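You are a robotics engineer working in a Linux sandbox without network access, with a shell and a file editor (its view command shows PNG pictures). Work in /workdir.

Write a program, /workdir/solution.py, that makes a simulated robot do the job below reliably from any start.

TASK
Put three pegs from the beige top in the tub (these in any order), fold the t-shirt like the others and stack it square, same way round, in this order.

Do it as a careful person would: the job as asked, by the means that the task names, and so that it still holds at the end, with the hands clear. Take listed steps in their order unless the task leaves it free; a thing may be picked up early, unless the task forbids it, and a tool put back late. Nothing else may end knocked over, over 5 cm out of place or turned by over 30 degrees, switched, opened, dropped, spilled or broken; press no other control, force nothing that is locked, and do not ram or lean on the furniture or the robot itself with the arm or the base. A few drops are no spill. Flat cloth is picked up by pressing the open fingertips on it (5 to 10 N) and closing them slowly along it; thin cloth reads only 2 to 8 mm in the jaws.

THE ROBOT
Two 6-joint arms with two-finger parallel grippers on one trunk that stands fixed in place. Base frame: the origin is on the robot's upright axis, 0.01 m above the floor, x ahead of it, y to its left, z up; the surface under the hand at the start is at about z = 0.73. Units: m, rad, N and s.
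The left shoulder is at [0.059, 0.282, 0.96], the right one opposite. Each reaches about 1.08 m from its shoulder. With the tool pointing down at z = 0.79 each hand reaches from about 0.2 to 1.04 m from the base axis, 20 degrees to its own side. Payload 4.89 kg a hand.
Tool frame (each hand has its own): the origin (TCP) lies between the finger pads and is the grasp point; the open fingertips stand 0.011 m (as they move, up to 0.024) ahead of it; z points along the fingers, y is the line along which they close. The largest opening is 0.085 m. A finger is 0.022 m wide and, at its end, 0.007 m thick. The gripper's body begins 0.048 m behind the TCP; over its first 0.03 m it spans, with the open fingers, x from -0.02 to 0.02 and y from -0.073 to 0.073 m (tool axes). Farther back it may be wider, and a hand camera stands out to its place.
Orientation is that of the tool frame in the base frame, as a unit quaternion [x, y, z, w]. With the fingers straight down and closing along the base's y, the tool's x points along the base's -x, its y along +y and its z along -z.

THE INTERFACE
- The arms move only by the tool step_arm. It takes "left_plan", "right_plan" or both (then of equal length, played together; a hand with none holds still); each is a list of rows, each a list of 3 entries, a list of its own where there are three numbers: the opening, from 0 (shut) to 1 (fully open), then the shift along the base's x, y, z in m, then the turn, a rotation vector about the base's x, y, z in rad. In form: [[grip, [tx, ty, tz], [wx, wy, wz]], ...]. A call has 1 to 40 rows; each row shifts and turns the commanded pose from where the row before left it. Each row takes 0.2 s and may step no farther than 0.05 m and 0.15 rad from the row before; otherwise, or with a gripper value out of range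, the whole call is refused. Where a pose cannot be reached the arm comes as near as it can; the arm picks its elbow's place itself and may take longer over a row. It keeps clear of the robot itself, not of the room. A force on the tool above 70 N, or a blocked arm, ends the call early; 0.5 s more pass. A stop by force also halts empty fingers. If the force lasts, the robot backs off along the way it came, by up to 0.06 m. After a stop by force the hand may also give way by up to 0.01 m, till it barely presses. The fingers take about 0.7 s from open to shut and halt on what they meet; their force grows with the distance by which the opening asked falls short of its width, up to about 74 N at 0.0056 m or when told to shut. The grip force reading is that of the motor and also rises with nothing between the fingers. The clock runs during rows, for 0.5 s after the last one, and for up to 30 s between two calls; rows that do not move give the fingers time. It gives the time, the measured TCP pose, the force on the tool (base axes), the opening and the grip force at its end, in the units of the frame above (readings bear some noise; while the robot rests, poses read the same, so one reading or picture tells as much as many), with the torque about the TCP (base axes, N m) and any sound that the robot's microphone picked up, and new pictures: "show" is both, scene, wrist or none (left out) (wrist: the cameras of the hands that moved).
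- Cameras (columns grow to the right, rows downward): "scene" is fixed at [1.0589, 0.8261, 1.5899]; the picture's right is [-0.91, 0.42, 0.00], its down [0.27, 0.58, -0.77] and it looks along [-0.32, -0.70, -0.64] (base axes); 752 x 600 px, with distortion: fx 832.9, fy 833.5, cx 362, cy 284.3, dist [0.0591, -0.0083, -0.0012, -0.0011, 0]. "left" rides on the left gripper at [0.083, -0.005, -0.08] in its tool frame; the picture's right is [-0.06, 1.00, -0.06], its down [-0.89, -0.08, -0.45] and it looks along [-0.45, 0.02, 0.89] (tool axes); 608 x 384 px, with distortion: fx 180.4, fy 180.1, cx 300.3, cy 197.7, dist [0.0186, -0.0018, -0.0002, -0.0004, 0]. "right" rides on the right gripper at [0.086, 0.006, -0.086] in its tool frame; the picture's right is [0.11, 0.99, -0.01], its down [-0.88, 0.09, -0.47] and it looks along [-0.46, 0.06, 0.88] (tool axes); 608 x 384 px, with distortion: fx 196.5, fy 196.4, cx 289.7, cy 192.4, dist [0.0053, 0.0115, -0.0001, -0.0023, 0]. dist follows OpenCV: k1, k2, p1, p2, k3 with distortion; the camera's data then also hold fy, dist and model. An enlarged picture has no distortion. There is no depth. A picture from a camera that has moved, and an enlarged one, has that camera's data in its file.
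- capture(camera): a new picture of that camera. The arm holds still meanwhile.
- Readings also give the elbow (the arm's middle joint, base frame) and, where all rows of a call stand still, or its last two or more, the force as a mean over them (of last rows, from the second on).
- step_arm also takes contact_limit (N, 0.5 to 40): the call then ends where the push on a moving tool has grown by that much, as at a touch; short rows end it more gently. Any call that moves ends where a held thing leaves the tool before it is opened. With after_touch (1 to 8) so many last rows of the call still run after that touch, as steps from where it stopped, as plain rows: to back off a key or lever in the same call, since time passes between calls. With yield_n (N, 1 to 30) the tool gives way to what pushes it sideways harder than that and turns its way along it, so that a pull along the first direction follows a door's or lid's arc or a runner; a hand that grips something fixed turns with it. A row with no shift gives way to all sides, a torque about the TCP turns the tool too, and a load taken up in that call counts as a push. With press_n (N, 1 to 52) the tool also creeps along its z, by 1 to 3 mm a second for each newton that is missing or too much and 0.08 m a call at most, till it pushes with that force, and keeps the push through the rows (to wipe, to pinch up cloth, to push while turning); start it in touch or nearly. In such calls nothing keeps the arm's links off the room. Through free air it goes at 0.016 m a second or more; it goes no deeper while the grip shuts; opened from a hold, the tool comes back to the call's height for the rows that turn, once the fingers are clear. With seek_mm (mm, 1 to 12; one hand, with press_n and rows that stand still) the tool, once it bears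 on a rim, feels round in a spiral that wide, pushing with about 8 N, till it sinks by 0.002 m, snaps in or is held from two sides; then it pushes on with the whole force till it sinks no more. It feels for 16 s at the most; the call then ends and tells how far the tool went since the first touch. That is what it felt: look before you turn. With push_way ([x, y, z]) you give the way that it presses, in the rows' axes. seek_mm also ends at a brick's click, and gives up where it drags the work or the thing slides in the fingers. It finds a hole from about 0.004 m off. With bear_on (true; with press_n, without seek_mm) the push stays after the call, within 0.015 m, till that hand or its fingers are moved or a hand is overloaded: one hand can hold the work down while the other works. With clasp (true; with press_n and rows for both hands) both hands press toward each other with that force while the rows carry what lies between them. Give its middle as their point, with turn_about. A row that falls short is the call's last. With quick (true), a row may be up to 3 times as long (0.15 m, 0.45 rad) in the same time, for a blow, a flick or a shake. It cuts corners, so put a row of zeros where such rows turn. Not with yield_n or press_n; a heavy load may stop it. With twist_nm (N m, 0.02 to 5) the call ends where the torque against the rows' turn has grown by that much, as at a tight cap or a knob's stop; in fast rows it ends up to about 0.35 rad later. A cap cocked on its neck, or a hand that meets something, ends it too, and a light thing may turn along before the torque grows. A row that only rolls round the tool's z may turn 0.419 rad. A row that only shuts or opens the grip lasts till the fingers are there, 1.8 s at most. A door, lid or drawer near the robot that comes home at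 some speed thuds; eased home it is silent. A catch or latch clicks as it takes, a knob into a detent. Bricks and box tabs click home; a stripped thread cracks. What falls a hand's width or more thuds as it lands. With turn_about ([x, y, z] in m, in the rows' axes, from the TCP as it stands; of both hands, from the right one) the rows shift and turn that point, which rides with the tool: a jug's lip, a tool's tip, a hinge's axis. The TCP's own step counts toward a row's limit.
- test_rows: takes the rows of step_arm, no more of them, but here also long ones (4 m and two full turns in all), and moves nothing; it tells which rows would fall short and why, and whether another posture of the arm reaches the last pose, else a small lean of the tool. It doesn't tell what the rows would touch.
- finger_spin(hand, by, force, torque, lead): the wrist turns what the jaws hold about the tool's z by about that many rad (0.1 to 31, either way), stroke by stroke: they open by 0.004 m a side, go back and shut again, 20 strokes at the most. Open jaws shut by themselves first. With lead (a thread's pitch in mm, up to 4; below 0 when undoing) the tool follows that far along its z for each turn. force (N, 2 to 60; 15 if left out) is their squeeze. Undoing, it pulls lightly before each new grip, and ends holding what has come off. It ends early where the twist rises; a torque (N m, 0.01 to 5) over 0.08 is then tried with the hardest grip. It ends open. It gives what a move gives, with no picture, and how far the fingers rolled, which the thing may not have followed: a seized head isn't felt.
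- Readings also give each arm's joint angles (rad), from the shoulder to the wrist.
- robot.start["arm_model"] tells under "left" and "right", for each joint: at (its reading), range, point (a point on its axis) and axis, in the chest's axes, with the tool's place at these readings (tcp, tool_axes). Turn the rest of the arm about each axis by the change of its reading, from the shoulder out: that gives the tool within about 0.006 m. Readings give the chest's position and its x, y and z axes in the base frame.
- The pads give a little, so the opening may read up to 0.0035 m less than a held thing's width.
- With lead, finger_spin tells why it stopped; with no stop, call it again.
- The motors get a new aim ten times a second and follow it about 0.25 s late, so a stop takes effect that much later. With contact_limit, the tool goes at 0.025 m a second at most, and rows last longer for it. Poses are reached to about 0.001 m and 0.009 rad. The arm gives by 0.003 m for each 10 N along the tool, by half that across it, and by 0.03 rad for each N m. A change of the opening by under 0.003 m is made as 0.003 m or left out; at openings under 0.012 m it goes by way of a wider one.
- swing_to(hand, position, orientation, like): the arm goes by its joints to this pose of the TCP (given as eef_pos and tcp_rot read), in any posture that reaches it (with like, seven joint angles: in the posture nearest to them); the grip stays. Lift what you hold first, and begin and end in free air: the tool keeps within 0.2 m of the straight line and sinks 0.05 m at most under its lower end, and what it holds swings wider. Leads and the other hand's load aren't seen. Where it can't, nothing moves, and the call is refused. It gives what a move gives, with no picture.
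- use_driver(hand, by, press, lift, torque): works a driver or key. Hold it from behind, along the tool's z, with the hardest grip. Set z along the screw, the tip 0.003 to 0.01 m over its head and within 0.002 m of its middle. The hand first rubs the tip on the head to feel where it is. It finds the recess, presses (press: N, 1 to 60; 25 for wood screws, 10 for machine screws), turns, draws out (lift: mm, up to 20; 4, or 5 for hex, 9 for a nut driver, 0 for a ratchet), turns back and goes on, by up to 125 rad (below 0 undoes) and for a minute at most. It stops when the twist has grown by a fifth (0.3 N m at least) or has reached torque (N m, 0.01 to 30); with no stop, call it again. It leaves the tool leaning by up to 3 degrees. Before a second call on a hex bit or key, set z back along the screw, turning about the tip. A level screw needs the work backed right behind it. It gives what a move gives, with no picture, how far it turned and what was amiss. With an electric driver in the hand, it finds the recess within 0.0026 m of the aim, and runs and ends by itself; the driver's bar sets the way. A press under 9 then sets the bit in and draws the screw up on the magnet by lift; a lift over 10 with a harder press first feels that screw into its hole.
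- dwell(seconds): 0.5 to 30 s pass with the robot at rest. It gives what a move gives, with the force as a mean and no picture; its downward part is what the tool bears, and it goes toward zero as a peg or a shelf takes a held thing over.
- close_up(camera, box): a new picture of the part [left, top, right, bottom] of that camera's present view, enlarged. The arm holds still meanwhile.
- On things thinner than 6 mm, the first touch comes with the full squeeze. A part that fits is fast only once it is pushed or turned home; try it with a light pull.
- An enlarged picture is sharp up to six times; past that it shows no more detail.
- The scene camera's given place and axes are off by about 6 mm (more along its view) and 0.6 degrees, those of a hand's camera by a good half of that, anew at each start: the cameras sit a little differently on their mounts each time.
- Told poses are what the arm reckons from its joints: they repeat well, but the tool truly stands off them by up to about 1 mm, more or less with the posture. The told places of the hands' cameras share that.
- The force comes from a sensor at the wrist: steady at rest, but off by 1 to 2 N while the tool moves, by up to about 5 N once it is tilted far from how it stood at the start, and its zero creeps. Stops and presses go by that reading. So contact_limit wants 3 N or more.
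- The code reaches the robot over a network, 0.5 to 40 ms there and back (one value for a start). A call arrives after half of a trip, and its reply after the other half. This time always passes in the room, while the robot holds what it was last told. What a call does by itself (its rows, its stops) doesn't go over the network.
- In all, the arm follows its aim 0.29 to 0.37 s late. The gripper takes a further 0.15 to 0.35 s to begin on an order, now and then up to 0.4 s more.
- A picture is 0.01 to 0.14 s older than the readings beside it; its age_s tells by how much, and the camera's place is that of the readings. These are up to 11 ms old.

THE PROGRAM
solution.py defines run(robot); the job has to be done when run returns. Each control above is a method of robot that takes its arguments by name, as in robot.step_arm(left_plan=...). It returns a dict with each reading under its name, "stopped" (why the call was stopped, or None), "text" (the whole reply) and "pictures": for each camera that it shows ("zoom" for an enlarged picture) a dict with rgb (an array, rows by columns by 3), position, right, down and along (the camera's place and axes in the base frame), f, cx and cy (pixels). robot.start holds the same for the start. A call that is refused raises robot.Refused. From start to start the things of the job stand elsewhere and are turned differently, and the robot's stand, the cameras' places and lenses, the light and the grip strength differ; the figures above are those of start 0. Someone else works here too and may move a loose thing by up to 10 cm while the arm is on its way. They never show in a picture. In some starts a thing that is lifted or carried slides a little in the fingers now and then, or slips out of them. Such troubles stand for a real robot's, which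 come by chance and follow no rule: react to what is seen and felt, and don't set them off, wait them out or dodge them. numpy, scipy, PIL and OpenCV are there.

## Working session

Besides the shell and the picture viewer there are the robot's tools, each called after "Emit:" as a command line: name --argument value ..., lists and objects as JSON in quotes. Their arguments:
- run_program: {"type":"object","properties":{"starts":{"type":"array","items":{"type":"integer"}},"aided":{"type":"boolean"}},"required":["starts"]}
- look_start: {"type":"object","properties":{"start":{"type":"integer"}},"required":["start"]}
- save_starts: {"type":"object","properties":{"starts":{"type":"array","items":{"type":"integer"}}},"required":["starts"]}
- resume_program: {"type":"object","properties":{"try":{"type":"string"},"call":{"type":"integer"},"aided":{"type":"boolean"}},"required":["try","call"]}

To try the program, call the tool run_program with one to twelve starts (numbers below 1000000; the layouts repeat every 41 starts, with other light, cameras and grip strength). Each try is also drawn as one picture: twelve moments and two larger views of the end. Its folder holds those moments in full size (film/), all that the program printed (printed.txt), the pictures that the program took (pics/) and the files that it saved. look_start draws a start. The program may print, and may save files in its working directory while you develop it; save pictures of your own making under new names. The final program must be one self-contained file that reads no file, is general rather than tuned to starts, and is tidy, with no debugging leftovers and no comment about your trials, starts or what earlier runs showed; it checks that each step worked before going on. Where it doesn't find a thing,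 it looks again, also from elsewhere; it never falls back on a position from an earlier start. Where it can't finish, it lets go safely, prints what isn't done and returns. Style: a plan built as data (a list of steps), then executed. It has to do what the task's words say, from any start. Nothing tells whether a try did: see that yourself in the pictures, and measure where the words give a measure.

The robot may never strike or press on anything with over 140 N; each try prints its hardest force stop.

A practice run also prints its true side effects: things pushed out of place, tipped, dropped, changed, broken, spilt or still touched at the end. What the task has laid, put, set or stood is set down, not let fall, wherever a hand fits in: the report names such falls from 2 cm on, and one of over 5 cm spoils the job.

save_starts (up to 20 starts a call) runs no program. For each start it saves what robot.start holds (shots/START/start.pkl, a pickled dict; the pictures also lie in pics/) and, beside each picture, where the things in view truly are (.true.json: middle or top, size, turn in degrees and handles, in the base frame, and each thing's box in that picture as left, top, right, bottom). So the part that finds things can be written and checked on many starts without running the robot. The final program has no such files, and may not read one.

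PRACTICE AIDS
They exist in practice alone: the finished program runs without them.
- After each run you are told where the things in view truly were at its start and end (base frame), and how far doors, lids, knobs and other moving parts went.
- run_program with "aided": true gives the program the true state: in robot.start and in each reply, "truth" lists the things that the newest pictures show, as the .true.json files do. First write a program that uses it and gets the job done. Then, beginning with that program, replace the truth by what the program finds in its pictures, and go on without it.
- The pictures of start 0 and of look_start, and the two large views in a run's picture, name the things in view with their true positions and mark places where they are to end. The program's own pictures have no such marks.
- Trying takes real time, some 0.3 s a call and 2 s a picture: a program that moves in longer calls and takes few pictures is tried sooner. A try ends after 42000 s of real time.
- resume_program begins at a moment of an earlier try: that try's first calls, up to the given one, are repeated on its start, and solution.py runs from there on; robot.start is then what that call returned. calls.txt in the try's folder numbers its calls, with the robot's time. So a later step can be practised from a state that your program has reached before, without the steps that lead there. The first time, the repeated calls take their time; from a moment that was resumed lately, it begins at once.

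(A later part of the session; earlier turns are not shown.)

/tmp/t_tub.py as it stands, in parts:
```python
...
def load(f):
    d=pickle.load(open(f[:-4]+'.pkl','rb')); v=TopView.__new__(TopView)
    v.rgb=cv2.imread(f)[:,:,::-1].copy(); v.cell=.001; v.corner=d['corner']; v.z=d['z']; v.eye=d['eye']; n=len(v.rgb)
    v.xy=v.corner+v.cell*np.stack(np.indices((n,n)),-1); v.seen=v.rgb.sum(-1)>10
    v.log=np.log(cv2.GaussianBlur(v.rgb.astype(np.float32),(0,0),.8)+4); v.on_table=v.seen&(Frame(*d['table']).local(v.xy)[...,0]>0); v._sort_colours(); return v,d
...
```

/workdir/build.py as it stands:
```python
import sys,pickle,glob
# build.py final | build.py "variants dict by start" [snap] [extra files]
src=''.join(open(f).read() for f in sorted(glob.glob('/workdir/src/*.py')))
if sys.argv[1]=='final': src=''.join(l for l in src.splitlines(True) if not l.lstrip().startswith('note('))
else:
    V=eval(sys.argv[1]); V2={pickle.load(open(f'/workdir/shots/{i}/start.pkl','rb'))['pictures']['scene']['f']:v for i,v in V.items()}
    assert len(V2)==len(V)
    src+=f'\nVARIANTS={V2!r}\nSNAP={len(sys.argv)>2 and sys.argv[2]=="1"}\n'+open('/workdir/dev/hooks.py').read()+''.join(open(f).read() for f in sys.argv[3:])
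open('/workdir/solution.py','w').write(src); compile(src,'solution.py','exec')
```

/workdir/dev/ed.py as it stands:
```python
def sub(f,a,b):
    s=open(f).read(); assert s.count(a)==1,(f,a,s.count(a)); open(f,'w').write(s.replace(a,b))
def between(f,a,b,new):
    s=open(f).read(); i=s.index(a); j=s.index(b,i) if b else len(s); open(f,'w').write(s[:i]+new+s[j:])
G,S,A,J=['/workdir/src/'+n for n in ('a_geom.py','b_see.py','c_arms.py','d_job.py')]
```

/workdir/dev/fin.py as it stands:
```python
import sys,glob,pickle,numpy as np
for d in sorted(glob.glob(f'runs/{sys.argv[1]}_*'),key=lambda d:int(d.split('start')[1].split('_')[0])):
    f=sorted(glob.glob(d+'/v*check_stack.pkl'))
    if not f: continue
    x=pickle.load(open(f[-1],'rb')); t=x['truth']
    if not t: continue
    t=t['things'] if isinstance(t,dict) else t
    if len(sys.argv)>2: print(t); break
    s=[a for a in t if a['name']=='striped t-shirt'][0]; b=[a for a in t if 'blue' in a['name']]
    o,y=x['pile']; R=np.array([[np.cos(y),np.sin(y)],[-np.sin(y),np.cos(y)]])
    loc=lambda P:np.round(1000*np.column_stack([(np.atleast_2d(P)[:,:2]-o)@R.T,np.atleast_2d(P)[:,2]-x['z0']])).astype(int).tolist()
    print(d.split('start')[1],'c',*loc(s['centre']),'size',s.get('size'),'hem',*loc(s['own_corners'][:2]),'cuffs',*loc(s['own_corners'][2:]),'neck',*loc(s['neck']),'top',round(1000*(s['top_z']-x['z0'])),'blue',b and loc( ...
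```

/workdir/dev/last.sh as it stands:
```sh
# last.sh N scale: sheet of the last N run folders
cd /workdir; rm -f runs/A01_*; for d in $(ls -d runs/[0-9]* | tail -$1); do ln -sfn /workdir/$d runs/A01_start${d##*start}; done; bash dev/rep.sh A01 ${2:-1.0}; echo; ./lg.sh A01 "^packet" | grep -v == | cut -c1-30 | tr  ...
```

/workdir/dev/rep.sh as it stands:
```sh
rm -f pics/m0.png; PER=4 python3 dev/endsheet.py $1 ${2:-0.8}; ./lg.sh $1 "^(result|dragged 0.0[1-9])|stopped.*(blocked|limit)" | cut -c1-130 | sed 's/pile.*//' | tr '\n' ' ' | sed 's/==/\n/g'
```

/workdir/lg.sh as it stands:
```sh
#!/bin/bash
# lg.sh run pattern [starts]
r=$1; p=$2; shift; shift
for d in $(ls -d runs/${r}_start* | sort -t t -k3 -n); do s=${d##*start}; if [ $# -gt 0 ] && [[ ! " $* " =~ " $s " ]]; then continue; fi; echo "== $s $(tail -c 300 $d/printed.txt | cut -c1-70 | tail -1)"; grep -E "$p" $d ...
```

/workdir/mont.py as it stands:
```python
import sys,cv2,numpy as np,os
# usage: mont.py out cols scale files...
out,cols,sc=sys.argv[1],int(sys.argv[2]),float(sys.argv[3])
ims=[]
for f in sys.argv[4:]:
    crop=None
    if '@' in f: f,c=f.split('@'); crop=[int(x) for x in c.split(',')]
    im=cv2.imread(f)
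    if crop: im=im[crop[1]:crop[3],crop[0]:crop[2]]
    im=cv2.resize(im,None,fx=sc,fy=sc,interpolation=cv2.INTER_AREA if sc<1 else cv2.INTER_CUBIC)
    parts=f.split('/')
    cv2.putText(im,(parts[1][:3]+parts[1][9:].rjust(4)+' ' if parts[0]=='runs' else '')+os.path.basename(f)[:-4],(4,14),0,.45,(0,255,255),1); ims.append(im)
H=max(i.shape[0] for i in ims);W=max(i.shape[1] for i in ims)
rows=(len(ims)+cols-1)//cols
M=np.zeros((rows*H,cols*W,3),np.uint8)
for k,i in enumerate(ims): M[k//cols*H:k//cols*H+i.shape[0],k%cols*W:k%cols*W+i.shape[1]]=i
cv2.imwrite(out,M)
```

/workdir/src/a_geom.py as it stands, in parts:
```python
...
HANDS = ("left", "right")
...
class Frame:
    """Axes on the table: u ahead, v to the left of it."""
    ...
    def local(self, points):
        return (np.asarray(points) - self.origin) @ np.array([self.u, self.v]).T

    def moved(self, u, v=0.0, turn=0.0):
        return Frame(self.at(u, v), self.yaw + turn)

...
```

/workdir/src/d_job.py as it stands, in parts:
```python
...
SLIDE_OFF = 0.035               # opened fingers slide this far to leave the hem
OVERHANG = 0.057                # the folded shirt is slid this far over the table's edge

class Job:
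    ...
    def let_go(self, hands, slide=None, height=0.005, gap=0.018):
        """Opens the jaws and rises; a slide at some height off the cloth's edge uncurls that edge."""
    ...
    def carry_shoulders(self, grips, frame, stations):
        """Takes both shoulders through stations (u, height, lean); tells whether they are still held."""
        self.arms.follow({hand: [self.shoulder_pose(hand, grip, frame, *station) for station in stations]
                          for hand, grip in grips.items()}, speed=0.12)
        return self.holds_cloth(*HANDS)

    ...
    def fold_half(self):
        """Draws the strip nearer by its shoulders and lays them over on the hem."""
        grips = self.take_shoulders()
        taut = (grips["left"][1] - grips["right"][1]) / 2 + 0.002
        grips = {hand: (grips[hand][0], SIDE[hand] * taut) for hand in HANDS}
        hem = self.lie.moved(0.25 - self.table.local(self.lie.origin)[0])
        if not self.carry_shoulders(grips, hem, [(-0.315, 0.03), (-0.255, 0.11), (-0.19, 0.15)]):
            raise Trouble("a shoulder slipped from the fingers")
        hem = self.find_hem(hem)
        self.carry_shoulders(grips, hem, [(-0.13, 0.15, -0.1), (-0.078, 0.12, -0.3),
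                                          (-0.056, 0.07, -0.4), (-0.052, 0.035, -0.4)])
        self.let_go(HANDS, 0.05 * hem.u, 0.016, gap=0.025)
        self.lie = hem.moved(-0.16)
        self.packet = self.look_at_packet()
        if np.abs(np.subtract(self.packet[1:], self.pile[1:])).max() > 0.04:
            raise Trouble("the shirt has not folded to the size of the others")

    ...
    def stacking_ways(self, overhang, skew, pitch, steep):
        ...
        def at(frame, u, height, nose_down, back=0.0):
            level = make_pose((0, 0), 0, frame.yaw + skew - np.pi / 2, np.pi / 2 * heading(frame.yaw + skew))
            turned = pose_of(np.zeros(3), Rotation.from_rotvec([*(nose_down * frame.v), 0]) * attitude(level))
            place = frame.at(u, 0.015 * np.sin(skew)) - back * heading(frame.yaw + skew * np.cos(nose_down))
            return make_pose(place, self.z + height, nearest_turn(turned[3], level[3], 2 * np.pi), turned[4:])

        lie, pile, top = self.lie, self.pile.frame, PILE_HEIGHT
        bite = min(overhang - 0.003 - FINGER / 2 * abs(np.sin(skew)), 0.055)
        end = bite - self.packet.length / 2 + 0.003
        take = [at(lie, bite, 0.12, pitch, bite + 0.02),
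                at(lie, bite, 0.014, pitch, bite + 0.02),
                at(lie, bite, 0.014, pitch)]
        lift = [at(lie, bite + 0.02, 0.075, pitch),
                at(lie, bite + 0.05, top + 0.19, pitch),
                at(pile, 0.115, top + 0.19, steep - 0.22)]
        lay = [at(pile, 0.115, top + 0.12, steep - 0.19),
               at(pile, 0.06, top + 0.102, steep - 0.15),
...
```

Emit:
resume_program --try "034_start90" --call 163 --aided true

```text
start 90: the program ran to its end; ended at 380 s after 27 calls; force stops 0; side effects: none; picture: runs/053_start90/film.png
truly, at the start (base frame, m): peg middle [0.672, 0.221, 0.755], turned -74.0 degrees; shirt tub top [0.817, 0.378, 0.754], turned -71.0 degrees; peg middle [0.714, 0.409, 0.755], turned -82.0 degrees; peg middle [0.744, 0.278, 0.755], turned -116.0 degrees; striped t-shirt middle [0.88, 0.078, 0.753], its own corners (two of the hem, then the upper outer ends) [[0.667, 0.154, 0.751], [0.749, -0.103, 0.754], [1.03, -0.089, 0.752], [0.866, 0.228, 0.779]], the middle of its top edge [1.031, 0.133, 0.751], 100% lying open; tub middle [0.817, 0.378, 0.766], turned -71.0 degrees
truly, at the end (base frame, m): peg middle [0.845, 0.379, 0.759], turned -72.0 degrees; shirt tub top [0.818, 0.375, 0.754], turned -71.0 degrees; peg middle [0.824, 0.373, 0.759], turned -71.0 degrees; peg middle [0.8, 0.365, 0.759], turned -71.0 degrees; striped t-shirt middle [0.889, -0.265, 0.804], its own corners (two of the hem, then the upper outer ends) [[0.882, -0.19, 0.806], [0.94, -0.194, 0.788], [0.982, -0.244, 0.772], [0.918, -0.285, 0.816]], the middle of its top edge [0.908, -0.193, 0.813], 29% lying open
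Stopped: the shirt does not lie square on the pile. Not done: make sure that it lies square.
```

Emit:
resume_program --try "034_start89" --call 160 --aided true

```text
start 89: the program ran to its end; ended at 348 s after 30 calls; force stops 0; side effects: none; picture: runs/054_start89/film.png
truly, at the start (base frame, m): peg middle [0.665, -0.095, 0.738], turned -92.0 degrees; shirt tub top [0.874, -0.063, 0.738], turned -97.0 degrees; peg middle [0.731, -0.144, 0.738], turned -146.0 degrees; peg middle [0.774, -0.003, 0.738], turned -115.0 degrees; striped t-shirt middle [0.79, -0.341, 0.736], its own corners (two of the hem, then the upper outer ends) [[0.633, -0.178, 0.736], [0.588, -0.443, 0.738], [0.842, -0.562, 0.737], [0.911, -0.149, 0.737]], the middle of its top edge [0.949, -0.367, 0.735], 100% lying open; folded blue t-shirt middle [0.711, -0.661, 0.763]; folded green t-shirt middle [0.716, -0.667, 0.743]; tub middle [0.874, -0.063, 0.749], turned -97.0 degrees
truly, at the end (base frame, m): peg middle [0.899, -0.064, 0.742], turned -97.0 degrees; shirt tub top [0.874, -0.063, 0.738], turned -97.0 degrees; peg middle [0.879, -0.062, 0.742], turned -97.0 degrees; peg middle [0.853, -0.059, 0.742], turned -97.0 degrees; striped t-shirt middle [0.71, -0.661, 0.79], its own corners (two of the hem, then the upper outer ends) [[0.799, -0.653, 0.787], [0.774, -0.693, 0.792], [0.727, -0.716, 0.78], [0.702, -0.697, 0.798]], the middle of its top edge [0.79, -0.672, 0.799], 23% lying open
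The shirt is stacked, its edges within 10 mm of the pile's.
```

```bash
cd /workdir && rm -f pics/m0.png; python3 mont.py pics/m0.png 5 0.6 $(for d in $(ls -d runs/[0-9]* | tail -3); do ls $d/w0*.jpg; ls $d/pics/*zoom.png | tail -2; done); python3 dev/fin.py "05[234]"; ./lg.sh "05[234]" "choice|result"
```

```text
86 c [-2, -1, 55] size None hem [66, 7, 48] [80, -34, 72] cuffs [23, -18, 52] [17, 34, 47] neck [69, -4, 57] top 83 blue [[0, 0, 28]]
89 c [1, 0, 56] size None hem [87, 24, 53] [70, -20, 58] cuffs [28, -51, 46] [0, -37, 64] neck [82, 4, 65] top 81 blue [[1, 0, 28]]
90 c [8, -5, 55] size None hem [71, 35, 57] [94, -18, 39] cuffs [69, -78, 23] [3, -40, 67] neck [81, 11, 64] top 94 blue [[0, 0, 29]]
== 86 The shirt is stacked, its edges within 8 mm of the pile's.
choice ((0.0), 0.12, 1.1) 0.0479
result [0.166 0.136] [-8.  6. -1. -7.] 0.01 pile [0.169 0.152]
== 89 The shirt is stacked, its edges within 10 mm of the pile's.
choice ((-0.3), 0.12, 0.44) 0.0486
result [0.162 0.14 ] [-10.   3.  -4.  -4.] -0.01 pile [0.169 0.152]
== 90 Stopped: the shirt does not lie square on the pile. Not done: make sur
choice ((-0.4499), 0.12, 0.8) 0.0479
result [0.198 0.157] [-5. 18. 28.  2.] -0.27 pile [0.169 0.153]
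```

View /workdir/pics/m0.png

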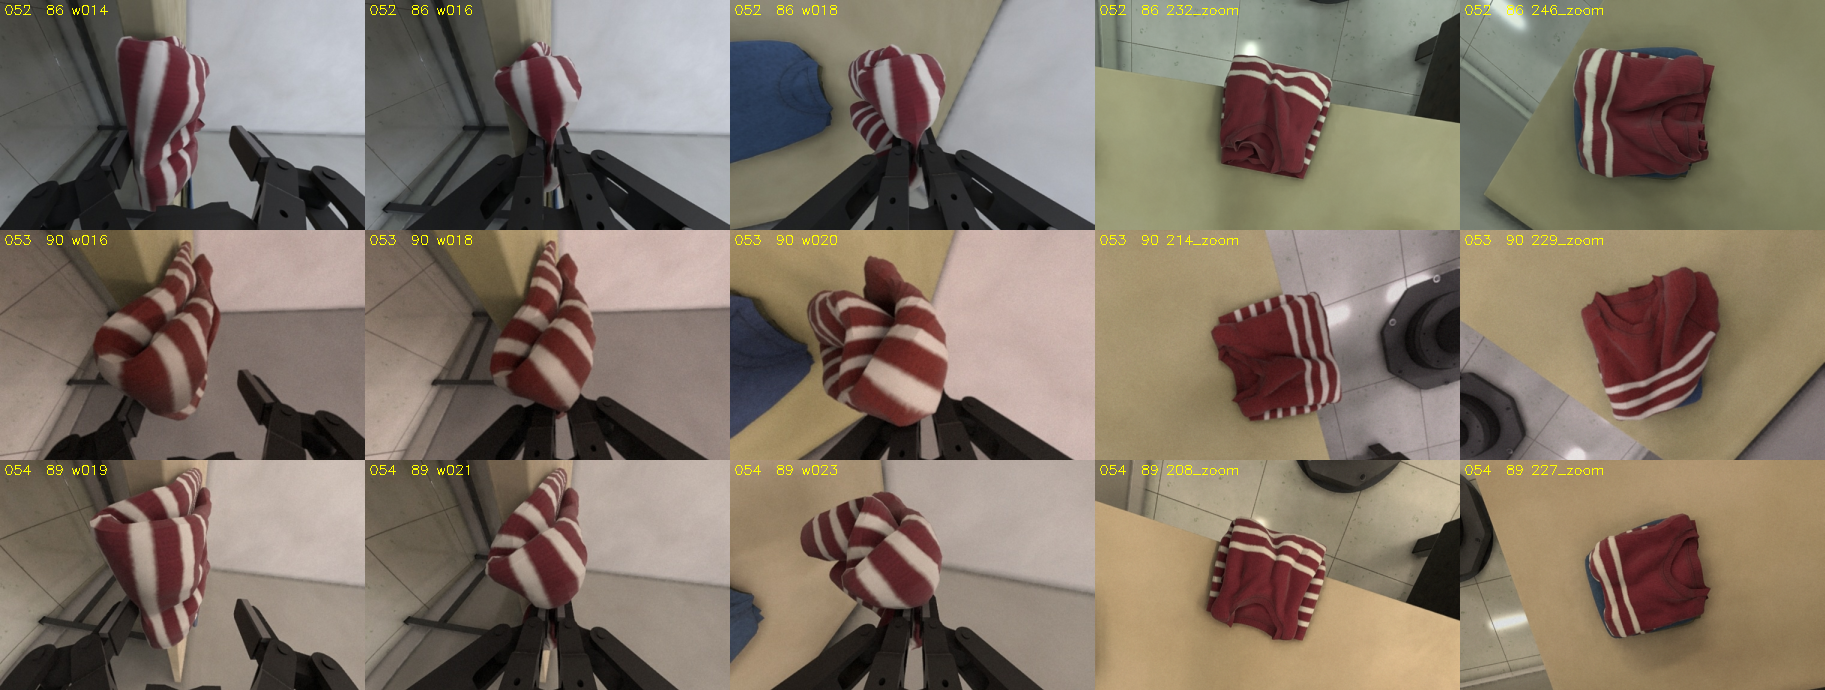

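```bash
cd /workdir && sed -i 's/^OVERHANG = 0.057/OVERHANG = 0.046/' src/d_job.py && python3 dev/fin.py 034 | sed 's/size None//; s/blue.*//' ; echo; python3 dev/fin.py "03[567]" | sed 's/size None//; s/blue.*//'; echo;  python3 dev/fin.py 033 | sed 's/size None//; s/blue.*//'; python3 dev/fin.py 034 1 | cut -c1-1500
```

```text
8 c [-6, -5, 54]  hem [78, 20, 52] [64, -30, 52] cuffs [28, -42, 49] [-6, -46, 57] neck [80, 3, 54] top 82 
83 c [-3, 1, 53]  hem [71, 15, 62] [76, -3, 57] cuffs [46, -41, 47] [-5, -47, 53] neck [73, 13, 65] top 74 
84 c [-6, 3, 54]  hem [53, 25, 57] [52, -19, 60] cuffs [44, 21, 58] [16, -39, 61] neck [79, 9, 48] top 73 
86 c [-2, 4, 53]  hem [58, 17, 52] [80, -29, 50] cuffs [28, 15, 57] [26, -20, 58] neck [76, 14, 47] top 76 
89 c [-2, 0, 54]  hem [87, 30, 52] [75, -15, 53] cuffs [30, -53, 47] [1, -34, 59] neck [81, 9, 62] top 77 
90 c [4, -7, 56]  hem [81, 36, 47] [46, -22, 41] cuffs [73, -99, 16] [-4, -40, 59] neck [81, 5, 70] top 83 
91 c [0, -2, 54]  hem [76, 16, 56] [68, -23, 54] cuffs [50, -67, 47] [3, -45, 63] neck [80, 6, 64] top 78 
92 c [-6, 0, 55]  hem [80, 37, 50] [71, -8, 56] cuffs [26, 7, 53] [8, -48, 53] neck [75, -8, 61] top 79 
94 c [8, 0, 54]  hem [80, 26, 52] [71, -11, 48] cuffs [47, -41, 48] [25, -30, 64] neck [87, 8, 55] top 78 
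100 c [-6, 0, 52]  hem [58, 25, 56] [81, -2, 51] cuffs [51, 15, 54] [0, -54, 57] neck [75, 14, 53] top 78 

86 c [-11, -4, 52]  hem [77, 20, 68] [93, -36, 54] cuffs [-4, 16, 46] [-23, -40, 53] neck [51, -16, 57] top 78 
89 c [-11, -4, 53]  hem [103, 25, 52] [92, -24, 53] cuffs [-2, -27, 47] [-25, -49, 57] neck [49, -4, 56] top 74 
90 c [-11, -2, 56]  hem [88, 60, 44] [97, -60, 26] cuffs [-7, 38, 55] [-21, -39, 63] neck [59, 4, 66] top 83 

[{'name': 'peg', 'centre': [0.843, 0.384, 0.759], 'size': [0.077, 0.013, 0.011], 'yaw': -71.0, 'tilt': 0, 'foot_top_z': [0.754, 0.764]}, {'name': 'shirt tub', 'top': [0.819, 0.378, 0.754], 'size': [0.085, 0.085], 'yaw': -71.0}, {'name': 'peg', 'centre': [0.825, 0.376, 0.759], 'size': [0.077, 0.013, 0.011], 'yaw': -72.0, 'tilt': 0, 'foot_top_z': [0.754, 0.764]}, {'name': 'peg', 'centre': [0.801, 0.371, 0.759], 'size': [0.077, 0.013, 0.011], 'yaw': -71.0, 'tilt': 0, 'foot_top_z': [0.754, 0.764]}, {'name': 'striped t-shirt', 'centre': [0.883, -0.278, 0.803], 'corners': [[0.87, -0.171, 0.79], [0.799, -0.308, 0.797], [0.904, -0.378, 0.804], [0.978, -0.236, 0.814]], 'top_z': 0.831, 'own_corners': [[0.899, -0.192, 0.801], [0.937, -0.227, 0.801], [0.931, -0.265, 0.798], [0.92, -0.297, 0.806]], 'lies_open': 0.26, 'neck': [0.915, -0.198, 0.803]}, {'name': 'folded blue t-shirt', 'centre': [0.881, -0.269, 0.778], 'corners': [[0.869, -0.163, 0.785], [0.789, -0.323, 0.779], [0.888, -0.373, 0.77], [0.981, -0.249, 0.788]], 'top_z': 0.789}, {'name': 'folded green t-shirt', 'centre': [0.889, -0.266, 0.759], 'corners': [[0.881, -0.16, 0.766], [0.796, -0.315, 0.763], [0.891, -0.37, 0.763], [0.989, -0.251, 0.769]], 'top_z': 0.769}]
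```

```bash
cd /workdir && cat > dev/pk.py <<'E'
import sys,glob,pickle,re,numpy as np
exec(open('/workdir/src/a_geom.py').read())
D=sorted(glob.glob('runs/[0-9]*'))[-int(sys.argv[1]):] if len(sys.argv[1])<3 else sorted(glob.glob(f'runs/{sys.argv[1]}_*'))
for d in D:
    f=sorted(glob.glob(d+'/v*fold_half.pkl'))
    if not f: continue
    x=pickle.load(open(f[-1],'rb')); t=x['truth']
    m=re.search(r'^packet.*',open(d+'/log.txt').read(),re.M)
    if not t or not m: continue
    L,W,u,v,y=map(float,re.findall(r'-?\d+\.\d*(?:e-\d+)?',m[0]))
    F=Frame(*x['table']).moved(u,v,y).moved(L/2)
    s=[a for a in t if a['name']=='striped t-shirt'][0]
    loc=lambda P:np.round(1000*np.column_stack([F.local(np.atleast_2d(P)[:,:2]),np.atleast_2d(P)[:,2]-x['z0']])).astype(int).tolist()
    print(d[5:],round(L,3),round(W,3),'hem',*loc(s['own_corners'][:2]),'cuffs',*loc(s['own_corners'][2:]),'neck',*loc(s['neck']),'top',round(1000*(s['top_z']-x['z0'])))
E
python3 dev/pk.py 034; python3 dev/pk.py "03[567]"; python3 - <<'E'
exec(open('dev/ed.py').read())
between(J,"        self.carry_shoulders(grips, hem, [(-0.13, 0.15, -0.1)","        self.let_go(HANDS, 0.05 * hem.u","        self.carry_shoulders(grips, hem, [(-0.14,0.115,-0.1), (-0.095,0.08,-0.3), (-0.085,0.135,-0.3), (-0.056,0.07,-0.4), (-0.048,0.035,-0.4)])\n")
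E
python3 rs.py 034 fold_half "{'all':{}}" 0 fold_half
```

```text
034_start100 0.177 0.14 hem [50, 13, 8] [71, -7, 12] cuffs [43, 7, 15] [-4, -52, 17] neck [71, 8, 9] top 39
034_start8 0.162 0.144 hem [62, 20, 11] [63, -17, 10] cuffs [34, -32, 9] [-4, -40, 20] neck [53, 2, 36] top 47
034_start83 0.179 0.148 hem [60, 12, 10] [59, -20, 10] cuffs [34, -56, 11] [-11, -49, 19] neck [71, 8, 14] top 37
034_start84 0.18 0.148 hem [49, 24, 9] [41, -14, 10] cuffs [38, 21, 13] [12, -39, 17] neck [80, 5, 2] top 36
034_start86 0.165 0.147 hem [48, 14, 7] [51, -18, 16] cuffs [32, 4, 11] [23, -24, 20] neck [64, 1, 11] top 44
034_start89 0.17 0.156 hem [76, 36, 7] [65, -34, 10] cuffs [19, -60, 10] [-1, -35, 20] neck [76, 0, 6] top 41
034_start90 0.176 0.161 hem [50, 32, 13] [68, -39, 12] cuffs [64, -12, 8] [-5, -34, 28] neck [74, 1, 5] top 49
034_start91 0.166 0.147 hem [44, 15, 8] [52, -20, 7] cuffs [36, -65, 18] [-2, -36, 27] neck [68, 13, 8] top 38
034_start92 0.164 0.14 hem [76, 26, 8] [63, -16, 13] cuffs [24, 11, 7] [5, -45, 14] neck [74, -2, 19] top 41
034_start94 0.166 0.149 hem [58, 41, 18] [54, -22, 11] cuffs [33, -47, 9] [7, -27, 15] neck [68, 11, 11] top 47
035_start90 0.183 0.162 hem [65, 32, 15] [86, -37, 14] cuffs [-6, 38, 8] [-22, -39, 14] neck [56, 7, 8] top 45
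036_start89 0.176 0.154 hem [87, 39, 11] [77, -32, 13] cuffs [-5, -26, 5] [-27, -46, 15] neck [52, 1, 8] top 36
037_start86 0.17 0.146 hem [62, 15, 12] [64, -20, 22] cuffs [-5, 19, 7] [-24, -37, 22] neck [51, -12, 18] top 40
034_start100 142; 034_start8 181; 034_start83 167; 034_start84 140; 034_start86 163; 034_start89 144; 034_start90 147; 034_start91 166; 034_start92 134; 034_start94 160; 
```

Emit:
resume_program --try "034_start89" --call 144 --aided true

```text
start 89: the program ran to its end; ended at 302 s after 19 calls; force stops 0; side effects: none; picture: runs/055_start89/film.png
truly, at the start (base frame, m): peg middle [0.665, -0.095, 0.738], turned -92.0 degrees; shirt tub top [0.874, -0.063, 0.738], turned -97.0 degrees; peg middle [0.731, -0.144, 0.738], turned -146.0 degrees; peg middle [0.774, -0.003, 0.738], turned -115.0 degrees; striped t-shirt middle [0.79, -0.341, 0.736], its own corners (two of the hem, then the upper outer ends) [[0.633, -0.178, 0.736], [0.588, -0.443, 0.738], [0.842, -0.562, 0.737], [0.911, -0.149, 0.737]], the middle of its top edge [0.949, -0.367, 0.735], 100% lying open; folded blue t-shirt middle [0.711, -0.661, 0.763]; folded green t-shirt middle [0.716, -0.667, 0.743]; tub middle [0.874, -0.063, 0.749], turned -97.0 degrees
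truly, at the end (base frame, m): peg middle [0.899, -0.064, 0.742], turned -97.0 degrees; shirt tub top [0.874, -0.063, 0.738], turned -97.0 degrees; peg middle [0.879, -0.062, 0.742], turned -97.0 degrees; peg middle [0.853, -0.059, 0.742], turned -97.0 degrees; striped t-shirt middle [0.741, -0.325, 0.747], its own corners (two of the hem, then the upper outer ends) [[0.831, -0.308, 0.741], [0.802, -0.37, 0.747], [0.775, -0.353, 0.738], [0.736, -0.365, 0.752]], the middle of its top edge [0.813, -0.349, 0.741], 28% lying open
```

Emit:
resume_program --try "034_start86" --call 163 --aided true

```text
start 86: the program ran to its end; ended at 334 s after 19 calls; force stops 0; side effects: none; picture: runs/056_start86/film.png
truly, at the start (base frame, m): peg middle [0.778, -0.106, 0.741], turned -124.0 degrees; shirt tub top [0.91, -0.012, 0.74], turned -104.0 degrees; peg middle [0.726, -0.025, 0.741], turned -90.0 degrees; peg middle [0.803, 0.015, 0.741], turned -74.0 degrees; striped t-shirt middle [0.829, -0.284, 0.741], its own corners (two of the hem, then the upper outer ends) [[0.661, -0.148, 0.738], [0.645, -0.417, 0.741], [0.941, -0.431, 0.737], [0.937, -0.096, 0.739]], the middle of its top edge [0.927, -0.251, 0.747], 90% lying open; folded blue t-shirt middle [0.683, -0.616, 0.765]; folded green t-shirt middle [0.691, -0.618, 0.745]
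truly, at the end (base frame, m): peg middle [0.938, -0.017, 0.745], turned -102.0 degrees; shirt tub top [0.912, -0.012, 0.74], turned -104.0 degrees; peg middle [0.917, -0.011, 0.745], turned -104.0 degrees; peg middle [0.893, -0.003, 0.745], turned -103.0 degrees; striped t-shirt middle [0.791, -0.257, 0.75], its own corners (two of the hem, then the upper outer ends) [[0.85, -0.253, 0.746], [0.837, -0.282, 0.745], [0.83, -0.28, 0.752], [0.795, -0.28, 0.76]], the middle of its top edge [0.858, -0.285, 0.751], 26% lying open; folded blue t-shirt middle [0.683, -0.616, 0.765]; folded green t-shirt middle [0.691, -0.618, 0.745]
```

Emit:
resume_program --try "034_start90" --call 147 --aided true

```text
start 90: the program ran to its end; ended at 322 s after 19 calls; force stops 0; side effects: none; picture: runs/057_start90/film.png
truly, at the start (base frame, m): peg middle [0.672, 0.221, 0.755], turned -74.0 degrees; shirt tub top [0.817, 0.378, 0.754], turned -71.0 degrees; peg middle [0.714, 0.409, 0.755], turned -82.0 degrees; peg middle [0.744, 0.278, 0.755], turned -116.0 degrees; striped t-shirt middle [0.88, 0.078, 0.753], its own corners (two of the hem, then the upper outer ends) [[0.667, 0.154, 0.751], [0.749, -0.103, 0.754], [1.03, -0.089, 0.752], [0.866, 0.228, 0.779]], the middle of its top edge [1.031, 0.133, 0.751], 100% lying open; tub middle [0.817, 0.378, 0.766], turned -71.0 degrees
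truly, at the end (base frame, m): peg middle [0.845, 0.379, 0.759], turned -72.0 degrees; shirt tub top [0.818, 0.375, 0.754], turned -71.0 degrees; peg middle [0.824, 0.373, 0.759], turned -71.0 degrees; peg middle [0.8, 0.365, 0.759], turned -71.0 degrees; striped t-shirt middle [0.823, 0.074, 0.764], its own corners (two of the hem, then the upper outer ends) [[0.874, 0.118, 0.763], [0.905, 0.049, 0.763], [0.878, -0.004, 0.764], [0.827, 0.055, 0.776]], the middle of its top edge [0.893, 0.099, 0.756], 28% lying open
```

```bash
cd /workdir && python3 dev/pk.py 3; rm -f pics/m0.png; python3 mont.py pics/m0.png 6 0.6 $(for d in $(ls -d runs/[0-9]* | tail -3); do ls $d/v*.jpg | tail -1; done)
```

```text
055_start89 0.16 0.155 hem [81, 35, 7] [66, -32, 13] cuffs [36, -22, 4] [1, -42, 18] neck [72, -9, 7] top 42
056_start86 0.157 0.147 hem [50, 17, 10] [45, -14, 9] cuffs [37, -14, 16] [3, -23, 24] neck [66, -12, 15] top 45
057_start90 0.174 0.164 hem [50, 37, 14] [75, -34, 14] cuffs [43, -84, 15] [-2, -21, 27] neck [68, 17, 7] top 51
```

View /workdir/pics/m0.png

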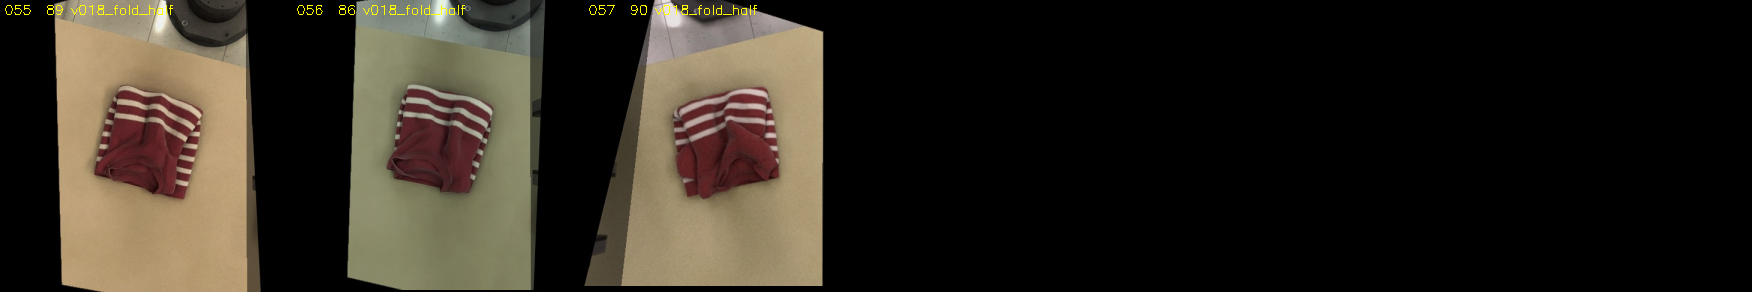

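```bash
cd /workdir && python3 - <<'E'
exec(open('dev/ed.py').read())
between(J,"        self.carry_shoulders(grips, hem, [(-0.14,0.115","        self.let_go(HANDS, 0.05 * hem.u","        self.carry_shoulders(grips, hem, [(-0.125, 0.12, -0.1), (-0.07, 0.078, -0.3), (-0.03, 0.035, -0.4)])\n")
sub(J,"(-0.255, 0.11), (-0.19, 0.15)]","(-0.255, 0.11), (-0.2, 0.14)]")
E
python3 rs.py 034 fold_half "{'all':{}}" 0
```

```text
034_start100 142; 034_start8 181; 034_start83 167; 034_start84 140; 034_start86 163; 034_start89 144; 034_start90 147; 034_start91 166; 034_start92 134; 034_start94 160; 
```

Emit:
resume_program --try "034_start89" --call 144 --aided true

```text
start 89: the program ran to its end; ended at 348 s after 41 calls; force stops 0; side effects: none; picture: runs/058_start89/film.png
truly, at the start (base frame, m): peg middle [0.665, -0.095, 0.738], turned -92.0 degrees; shirt tub top [0.874, -0.063, 0.738], turned -97.0 degrees; peg middle [0.731, -0.144, 0.738], turned -146.0 degrees; peg middle [0.774, -0.003, 0.738], turned -115.0 degrees; striped t-shirt middle [0.79, -0.341, 0.736], its own corners (two of the hem, then the upper outer ends) [[0.633, -0.178, 0.736], [0.588, -0.443, 0.738], [0.842, -0.562, 0.737], [0.911, -0.149, 0.737]], the middle of its top edge [0.949, -0.367, 0.735], 100% lying open; folded blue t-shirt middle [0.711, -0.661, 0.763]; folded green t-shirt middle [0.716, -0.667, 0.743]; tub middle [0.874, -0.063, 0.749], turned -97.0 degrees
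truly, at the end (base frame, m): peg middle [0.899, -0.064, 0.742], turned -97.0 degrees; shirt tub top [0.874, -0.063, 0.738], turned -97.0 degrees; peg middle [0.879, -0.062, 0.742], turned -97.0 degrees; peg middle [0.853, -0.059, 0.742], turned -97.0 degrees; striped t-shirt middle [0.711, -0.661, 0.787], its own corners (two of the hem, then the upper outer ends) [[0.816, -0.644, 0.788], [0.797, -0.704, 0.784], [0.725, -0.629, 0.78], [0.701, -0.709, 0.788]], the middle of its top edge [0.785, -0.678, 0.793], 26% lying open
The shirt is stacked, its edges within 16 mm of the pile's.
```

Emit:
resume_program --try "034_start86" --call 163 --aided true

```text
start 86: the program ran to its end; ended at 378 s after 36 calls; force stops 0; side effects: none; picture: runs/059_start86/film.png
truly, at the start (base frame, m): peg middle [0.778, -0.106, 0.741], turned -124.0 degrees; shirt tub top [0.91, -0.012, 0.74], turned -104.0 degrees; peg middle [0.726, -0.025, 0.741], turned -90.0 degrees; peg middle [0.803, 0.015, 0.741], turned -74.0 degrees; striped t-shirt middle [0.829, -0.284, 0.741], its own corners (two of the hem, then the upper outer ends) [[0.661, -0.148, 0.738], [0.645, -0.417, 0.741], [0.941, -0.431, 0.737], [0.937, -0.096, 0.739]], the middle of its top edge [0.927, -0.251, 0.747], 90% lying open; folded blue t-shirt middle [0.683, -0.616, 0.765]; folded green t-shirt middle [0.691, -0.618, 0.745]
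truly, at the end (base frame, m): peg middle [0.938, -0.017, 0.745], turned -102.0 degrees; shirt tub top [0.912, -0.012, 0.74], turned -104.0 degrees; peg middle [0.917, -0.011, 0.745], turned -104.0 degrees; peg middle [0.893, -0.003, 0.745], turned -103.0 degrees; striped t-shirt middle [0.676, -0.616, 0.789], its own corners (two of the hem, then the upper outer ends) [[0.729, -0.574, 0.789], [0.775, -0.604, 0.791], [0.67, -0.577, 0.783], [0.7, -0.643, 0.794]], the middle of its top edge [0.748, -0.576, 0.8], 25% lying open; folded blue t-shirt middle [0.683, -0.616, 0.764]; folded green t-shirt middle [0.691, -0.618, 0.745]
The shirt is stacked, its edges within 6 mm of the pile's.
```

Emit:
resume_program --try "034_start90" --call 147 --aided true

```text
start 90: the program ran to its end; ended at 374 s after 38 calls; force stops 0; side effects: none; picture: runs/060_start90/film.png
truly, at the start (base frame, m): peg middle [0.672, 0.221, 0.755], turned -74.0 degrees; shirt tub top [0.817, 0.378, 0.754], turned -71.0 degrees; peg middle [0.714, 0.409, 0.755], turned -82.0 degrees; peg middle [0.744, 0.278, 0.755], turned -116.0 degrees; striped t-shirt middle [0.88, 0.078, 0.753], its own corners (two of the hem, then the upper outer ends) [[0.667, 0.154, 0.751], [0.749, -0.103, 0.754], [1.03, -0.089, 0.752], [0.866, 0.228, 0.779]], the middle of its top edge [1.031, 0.133, 0.751], 100% lying open; tub middle [0.817, 0.378, 0.766], turned -71.0 degrees
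truly, at the end (base frame, m): peg middle [0.845, 0.379, 0.759], turned -72.0 degrees; shirt tub top [0.818, 0.375, 0.754], turned -71.0 degrees; peg middle [0.824, 0.373, 0.759], turned -71.0 degrees; peg middle [0.8, 0.365, 0.759], turned -71.0 degrees; striped t-shirt middle [0.879, -0.266, 0.806], its own corners (two of the hem, then the upper outer ends) [[0.895, -0.166, 0.791], [0.975, -0.202, 0.789], [0.867, -0.249, 0.804], [0.911, -0.28, 0.81]], the middle of its top edge [0.907, -0.189, 0.822], 25% lying open
The shirt is stacked, its edges within 16 mm of the pile's.
```

Emit:
resume_program --try "034_start91" --call 166 --aided true

```text
start 91: the program ran to its end; ended at 408 s after 36 calls; force stops 0; side effects: none; picture: runs/061_start91/film.png
truly, at the start (base frame, m): peg middle [0.735, 0.289, 0.755], turned -66.0 degrees; shirt tub top [0.86, 0.262, 0.754], turned -94.0 degrees; peg middle [0.773, 0.134, 0.755], turned -79.0 degrees; peg middle [0.698, 0.13, 0.755], turned -56.0 degrees; striped t-shirt middle [0.873, -0.031, 0.753], its own corners (two of the hem, then the upper outer ends) [[0.662, 0.054, 0.752], [0.84, -0.087, 0.769], [1.0, -0.218, 0.751], [0.908, 0.189, 0.753]], the middle of its top edge [1.025, 0.0, 0.751], 97% lying open; tub middle [0.86, 0.262, 0.765], turned -94.0 degrees; folded blue t-shirt middle [0.855, -0.361, 0.779]
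truly, at the end (base frame, m): peg middle [0.886, 0.259, 0.759], turned -94.0 degrees; shirt tub top [0.86, 0.262, 0.754], turned -94.0 degrees; peg middle [0.867, 0.26, 0.759], turned -94.0 degrees; peg middle [0.841, 0.263, 0.759], turned -94.0 degrees; striped t-shirt middle [0.855, -0.364, 0.803], its own corners (two of the hem, then the upper outer ends) [[0.899, -0.279, 0.802], [0.912, -0.309, 0.801], [0.848, -0.33, 0.809], [0.888, -0.394, 0.801]], the middle of its top edge [0.906, -0.307, 0.82], 25% lying open
The shirt is stacked, its edges within 11 mm of the pile's.
```

```bash
cd /workdir && python3 dev/pk.py 4; bash dev/last.sh 4
```

```text
058_start89 0.167 0.159 hem [81, 42, 15] [72, -40, 13] cuffs [0, 39, 9] [-3, -48, 14] neck [77, -3, 8] top 37
059_start86 0.167 0.146 hem [52, 17, 10] [57, -21, 18] cuffs [8, 37, 10] [-3, -34, 16] neck [74, -1, 10] top 35
060_start90 0.171 0.164 hem [55, 32, 14] [75, -39, 14] cuffs [18, 22, 7] [-2, -29, 12] neck [70, 11, 5] top 47
061_start91 0.169 0.147 hem [48, 17, 8] [59, -19, 11] cuffs [12, 30, 6] [-5, -42, 16] neck [75, 11, 10] top 36

 86 The shirt is stacked, its edges within 6 mm of the  result [0.166 0.147] [-6.  4.  3. -2.] 0.06  
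 89 The shirt is stacked, its edges within 16 mm of the  result [0.179 0.143] [-5. 16.  3. -5.] -0.04  
 90 The shirt is stacked, its edges within 16 mm of the  result [0.175 0.146] [-6. 16. -1.  4.] 0.04  
 91 The shirt is stacked, its edges within 11 mm of the  result [0.175 0.144] [-3. 11.  3. -3.] -0.07  
packet ((0.1671), (0.1464)) [0 packet ((0.1615), (0.1465)) [- packet ((0.1665), (0.1589)) [0 packet ((0.1631), (0.1590)) [- packet ((0.1707), (0.1642)) [  packet ((0.1707), (0.1635)) [- packet ((0.1693), (0.1466)) [  packet ((0.1669), (0.1483)) [- 
```

View /workdir/pics/m0.png

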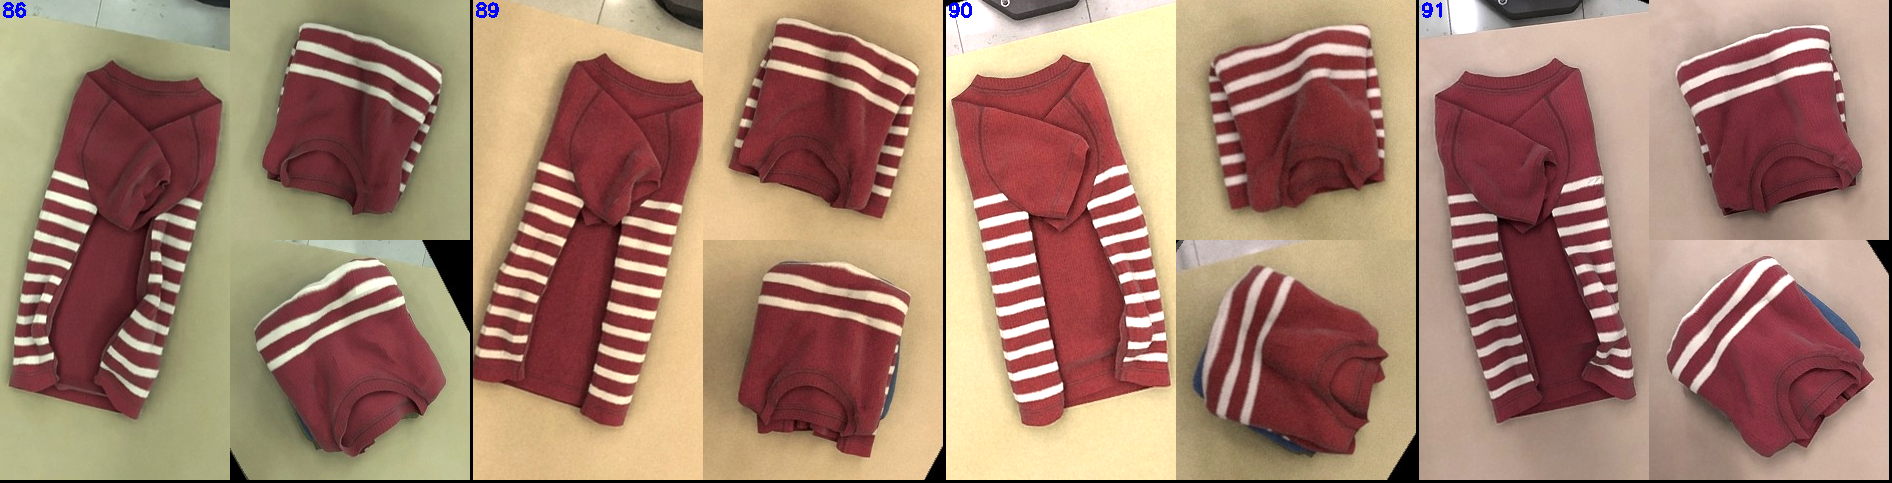

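```bash
cd /workdir && python3 - <<'E'
exec(open('dev/ed.py').read())
sub(J,"end = bite - self.packet.length / 2 + 0.003","end = bite - self.packet.length / 2 - 0.002")
sub(J,'''"""Draws the strip nearer by its shoulders and lays them over on the hem."""''','''"""Lays the shoulders over on the hem, by a low way that keeps the sleeves from swinging open."""''')
E
python3 build.py "{}"
```

```text
(no output)
```

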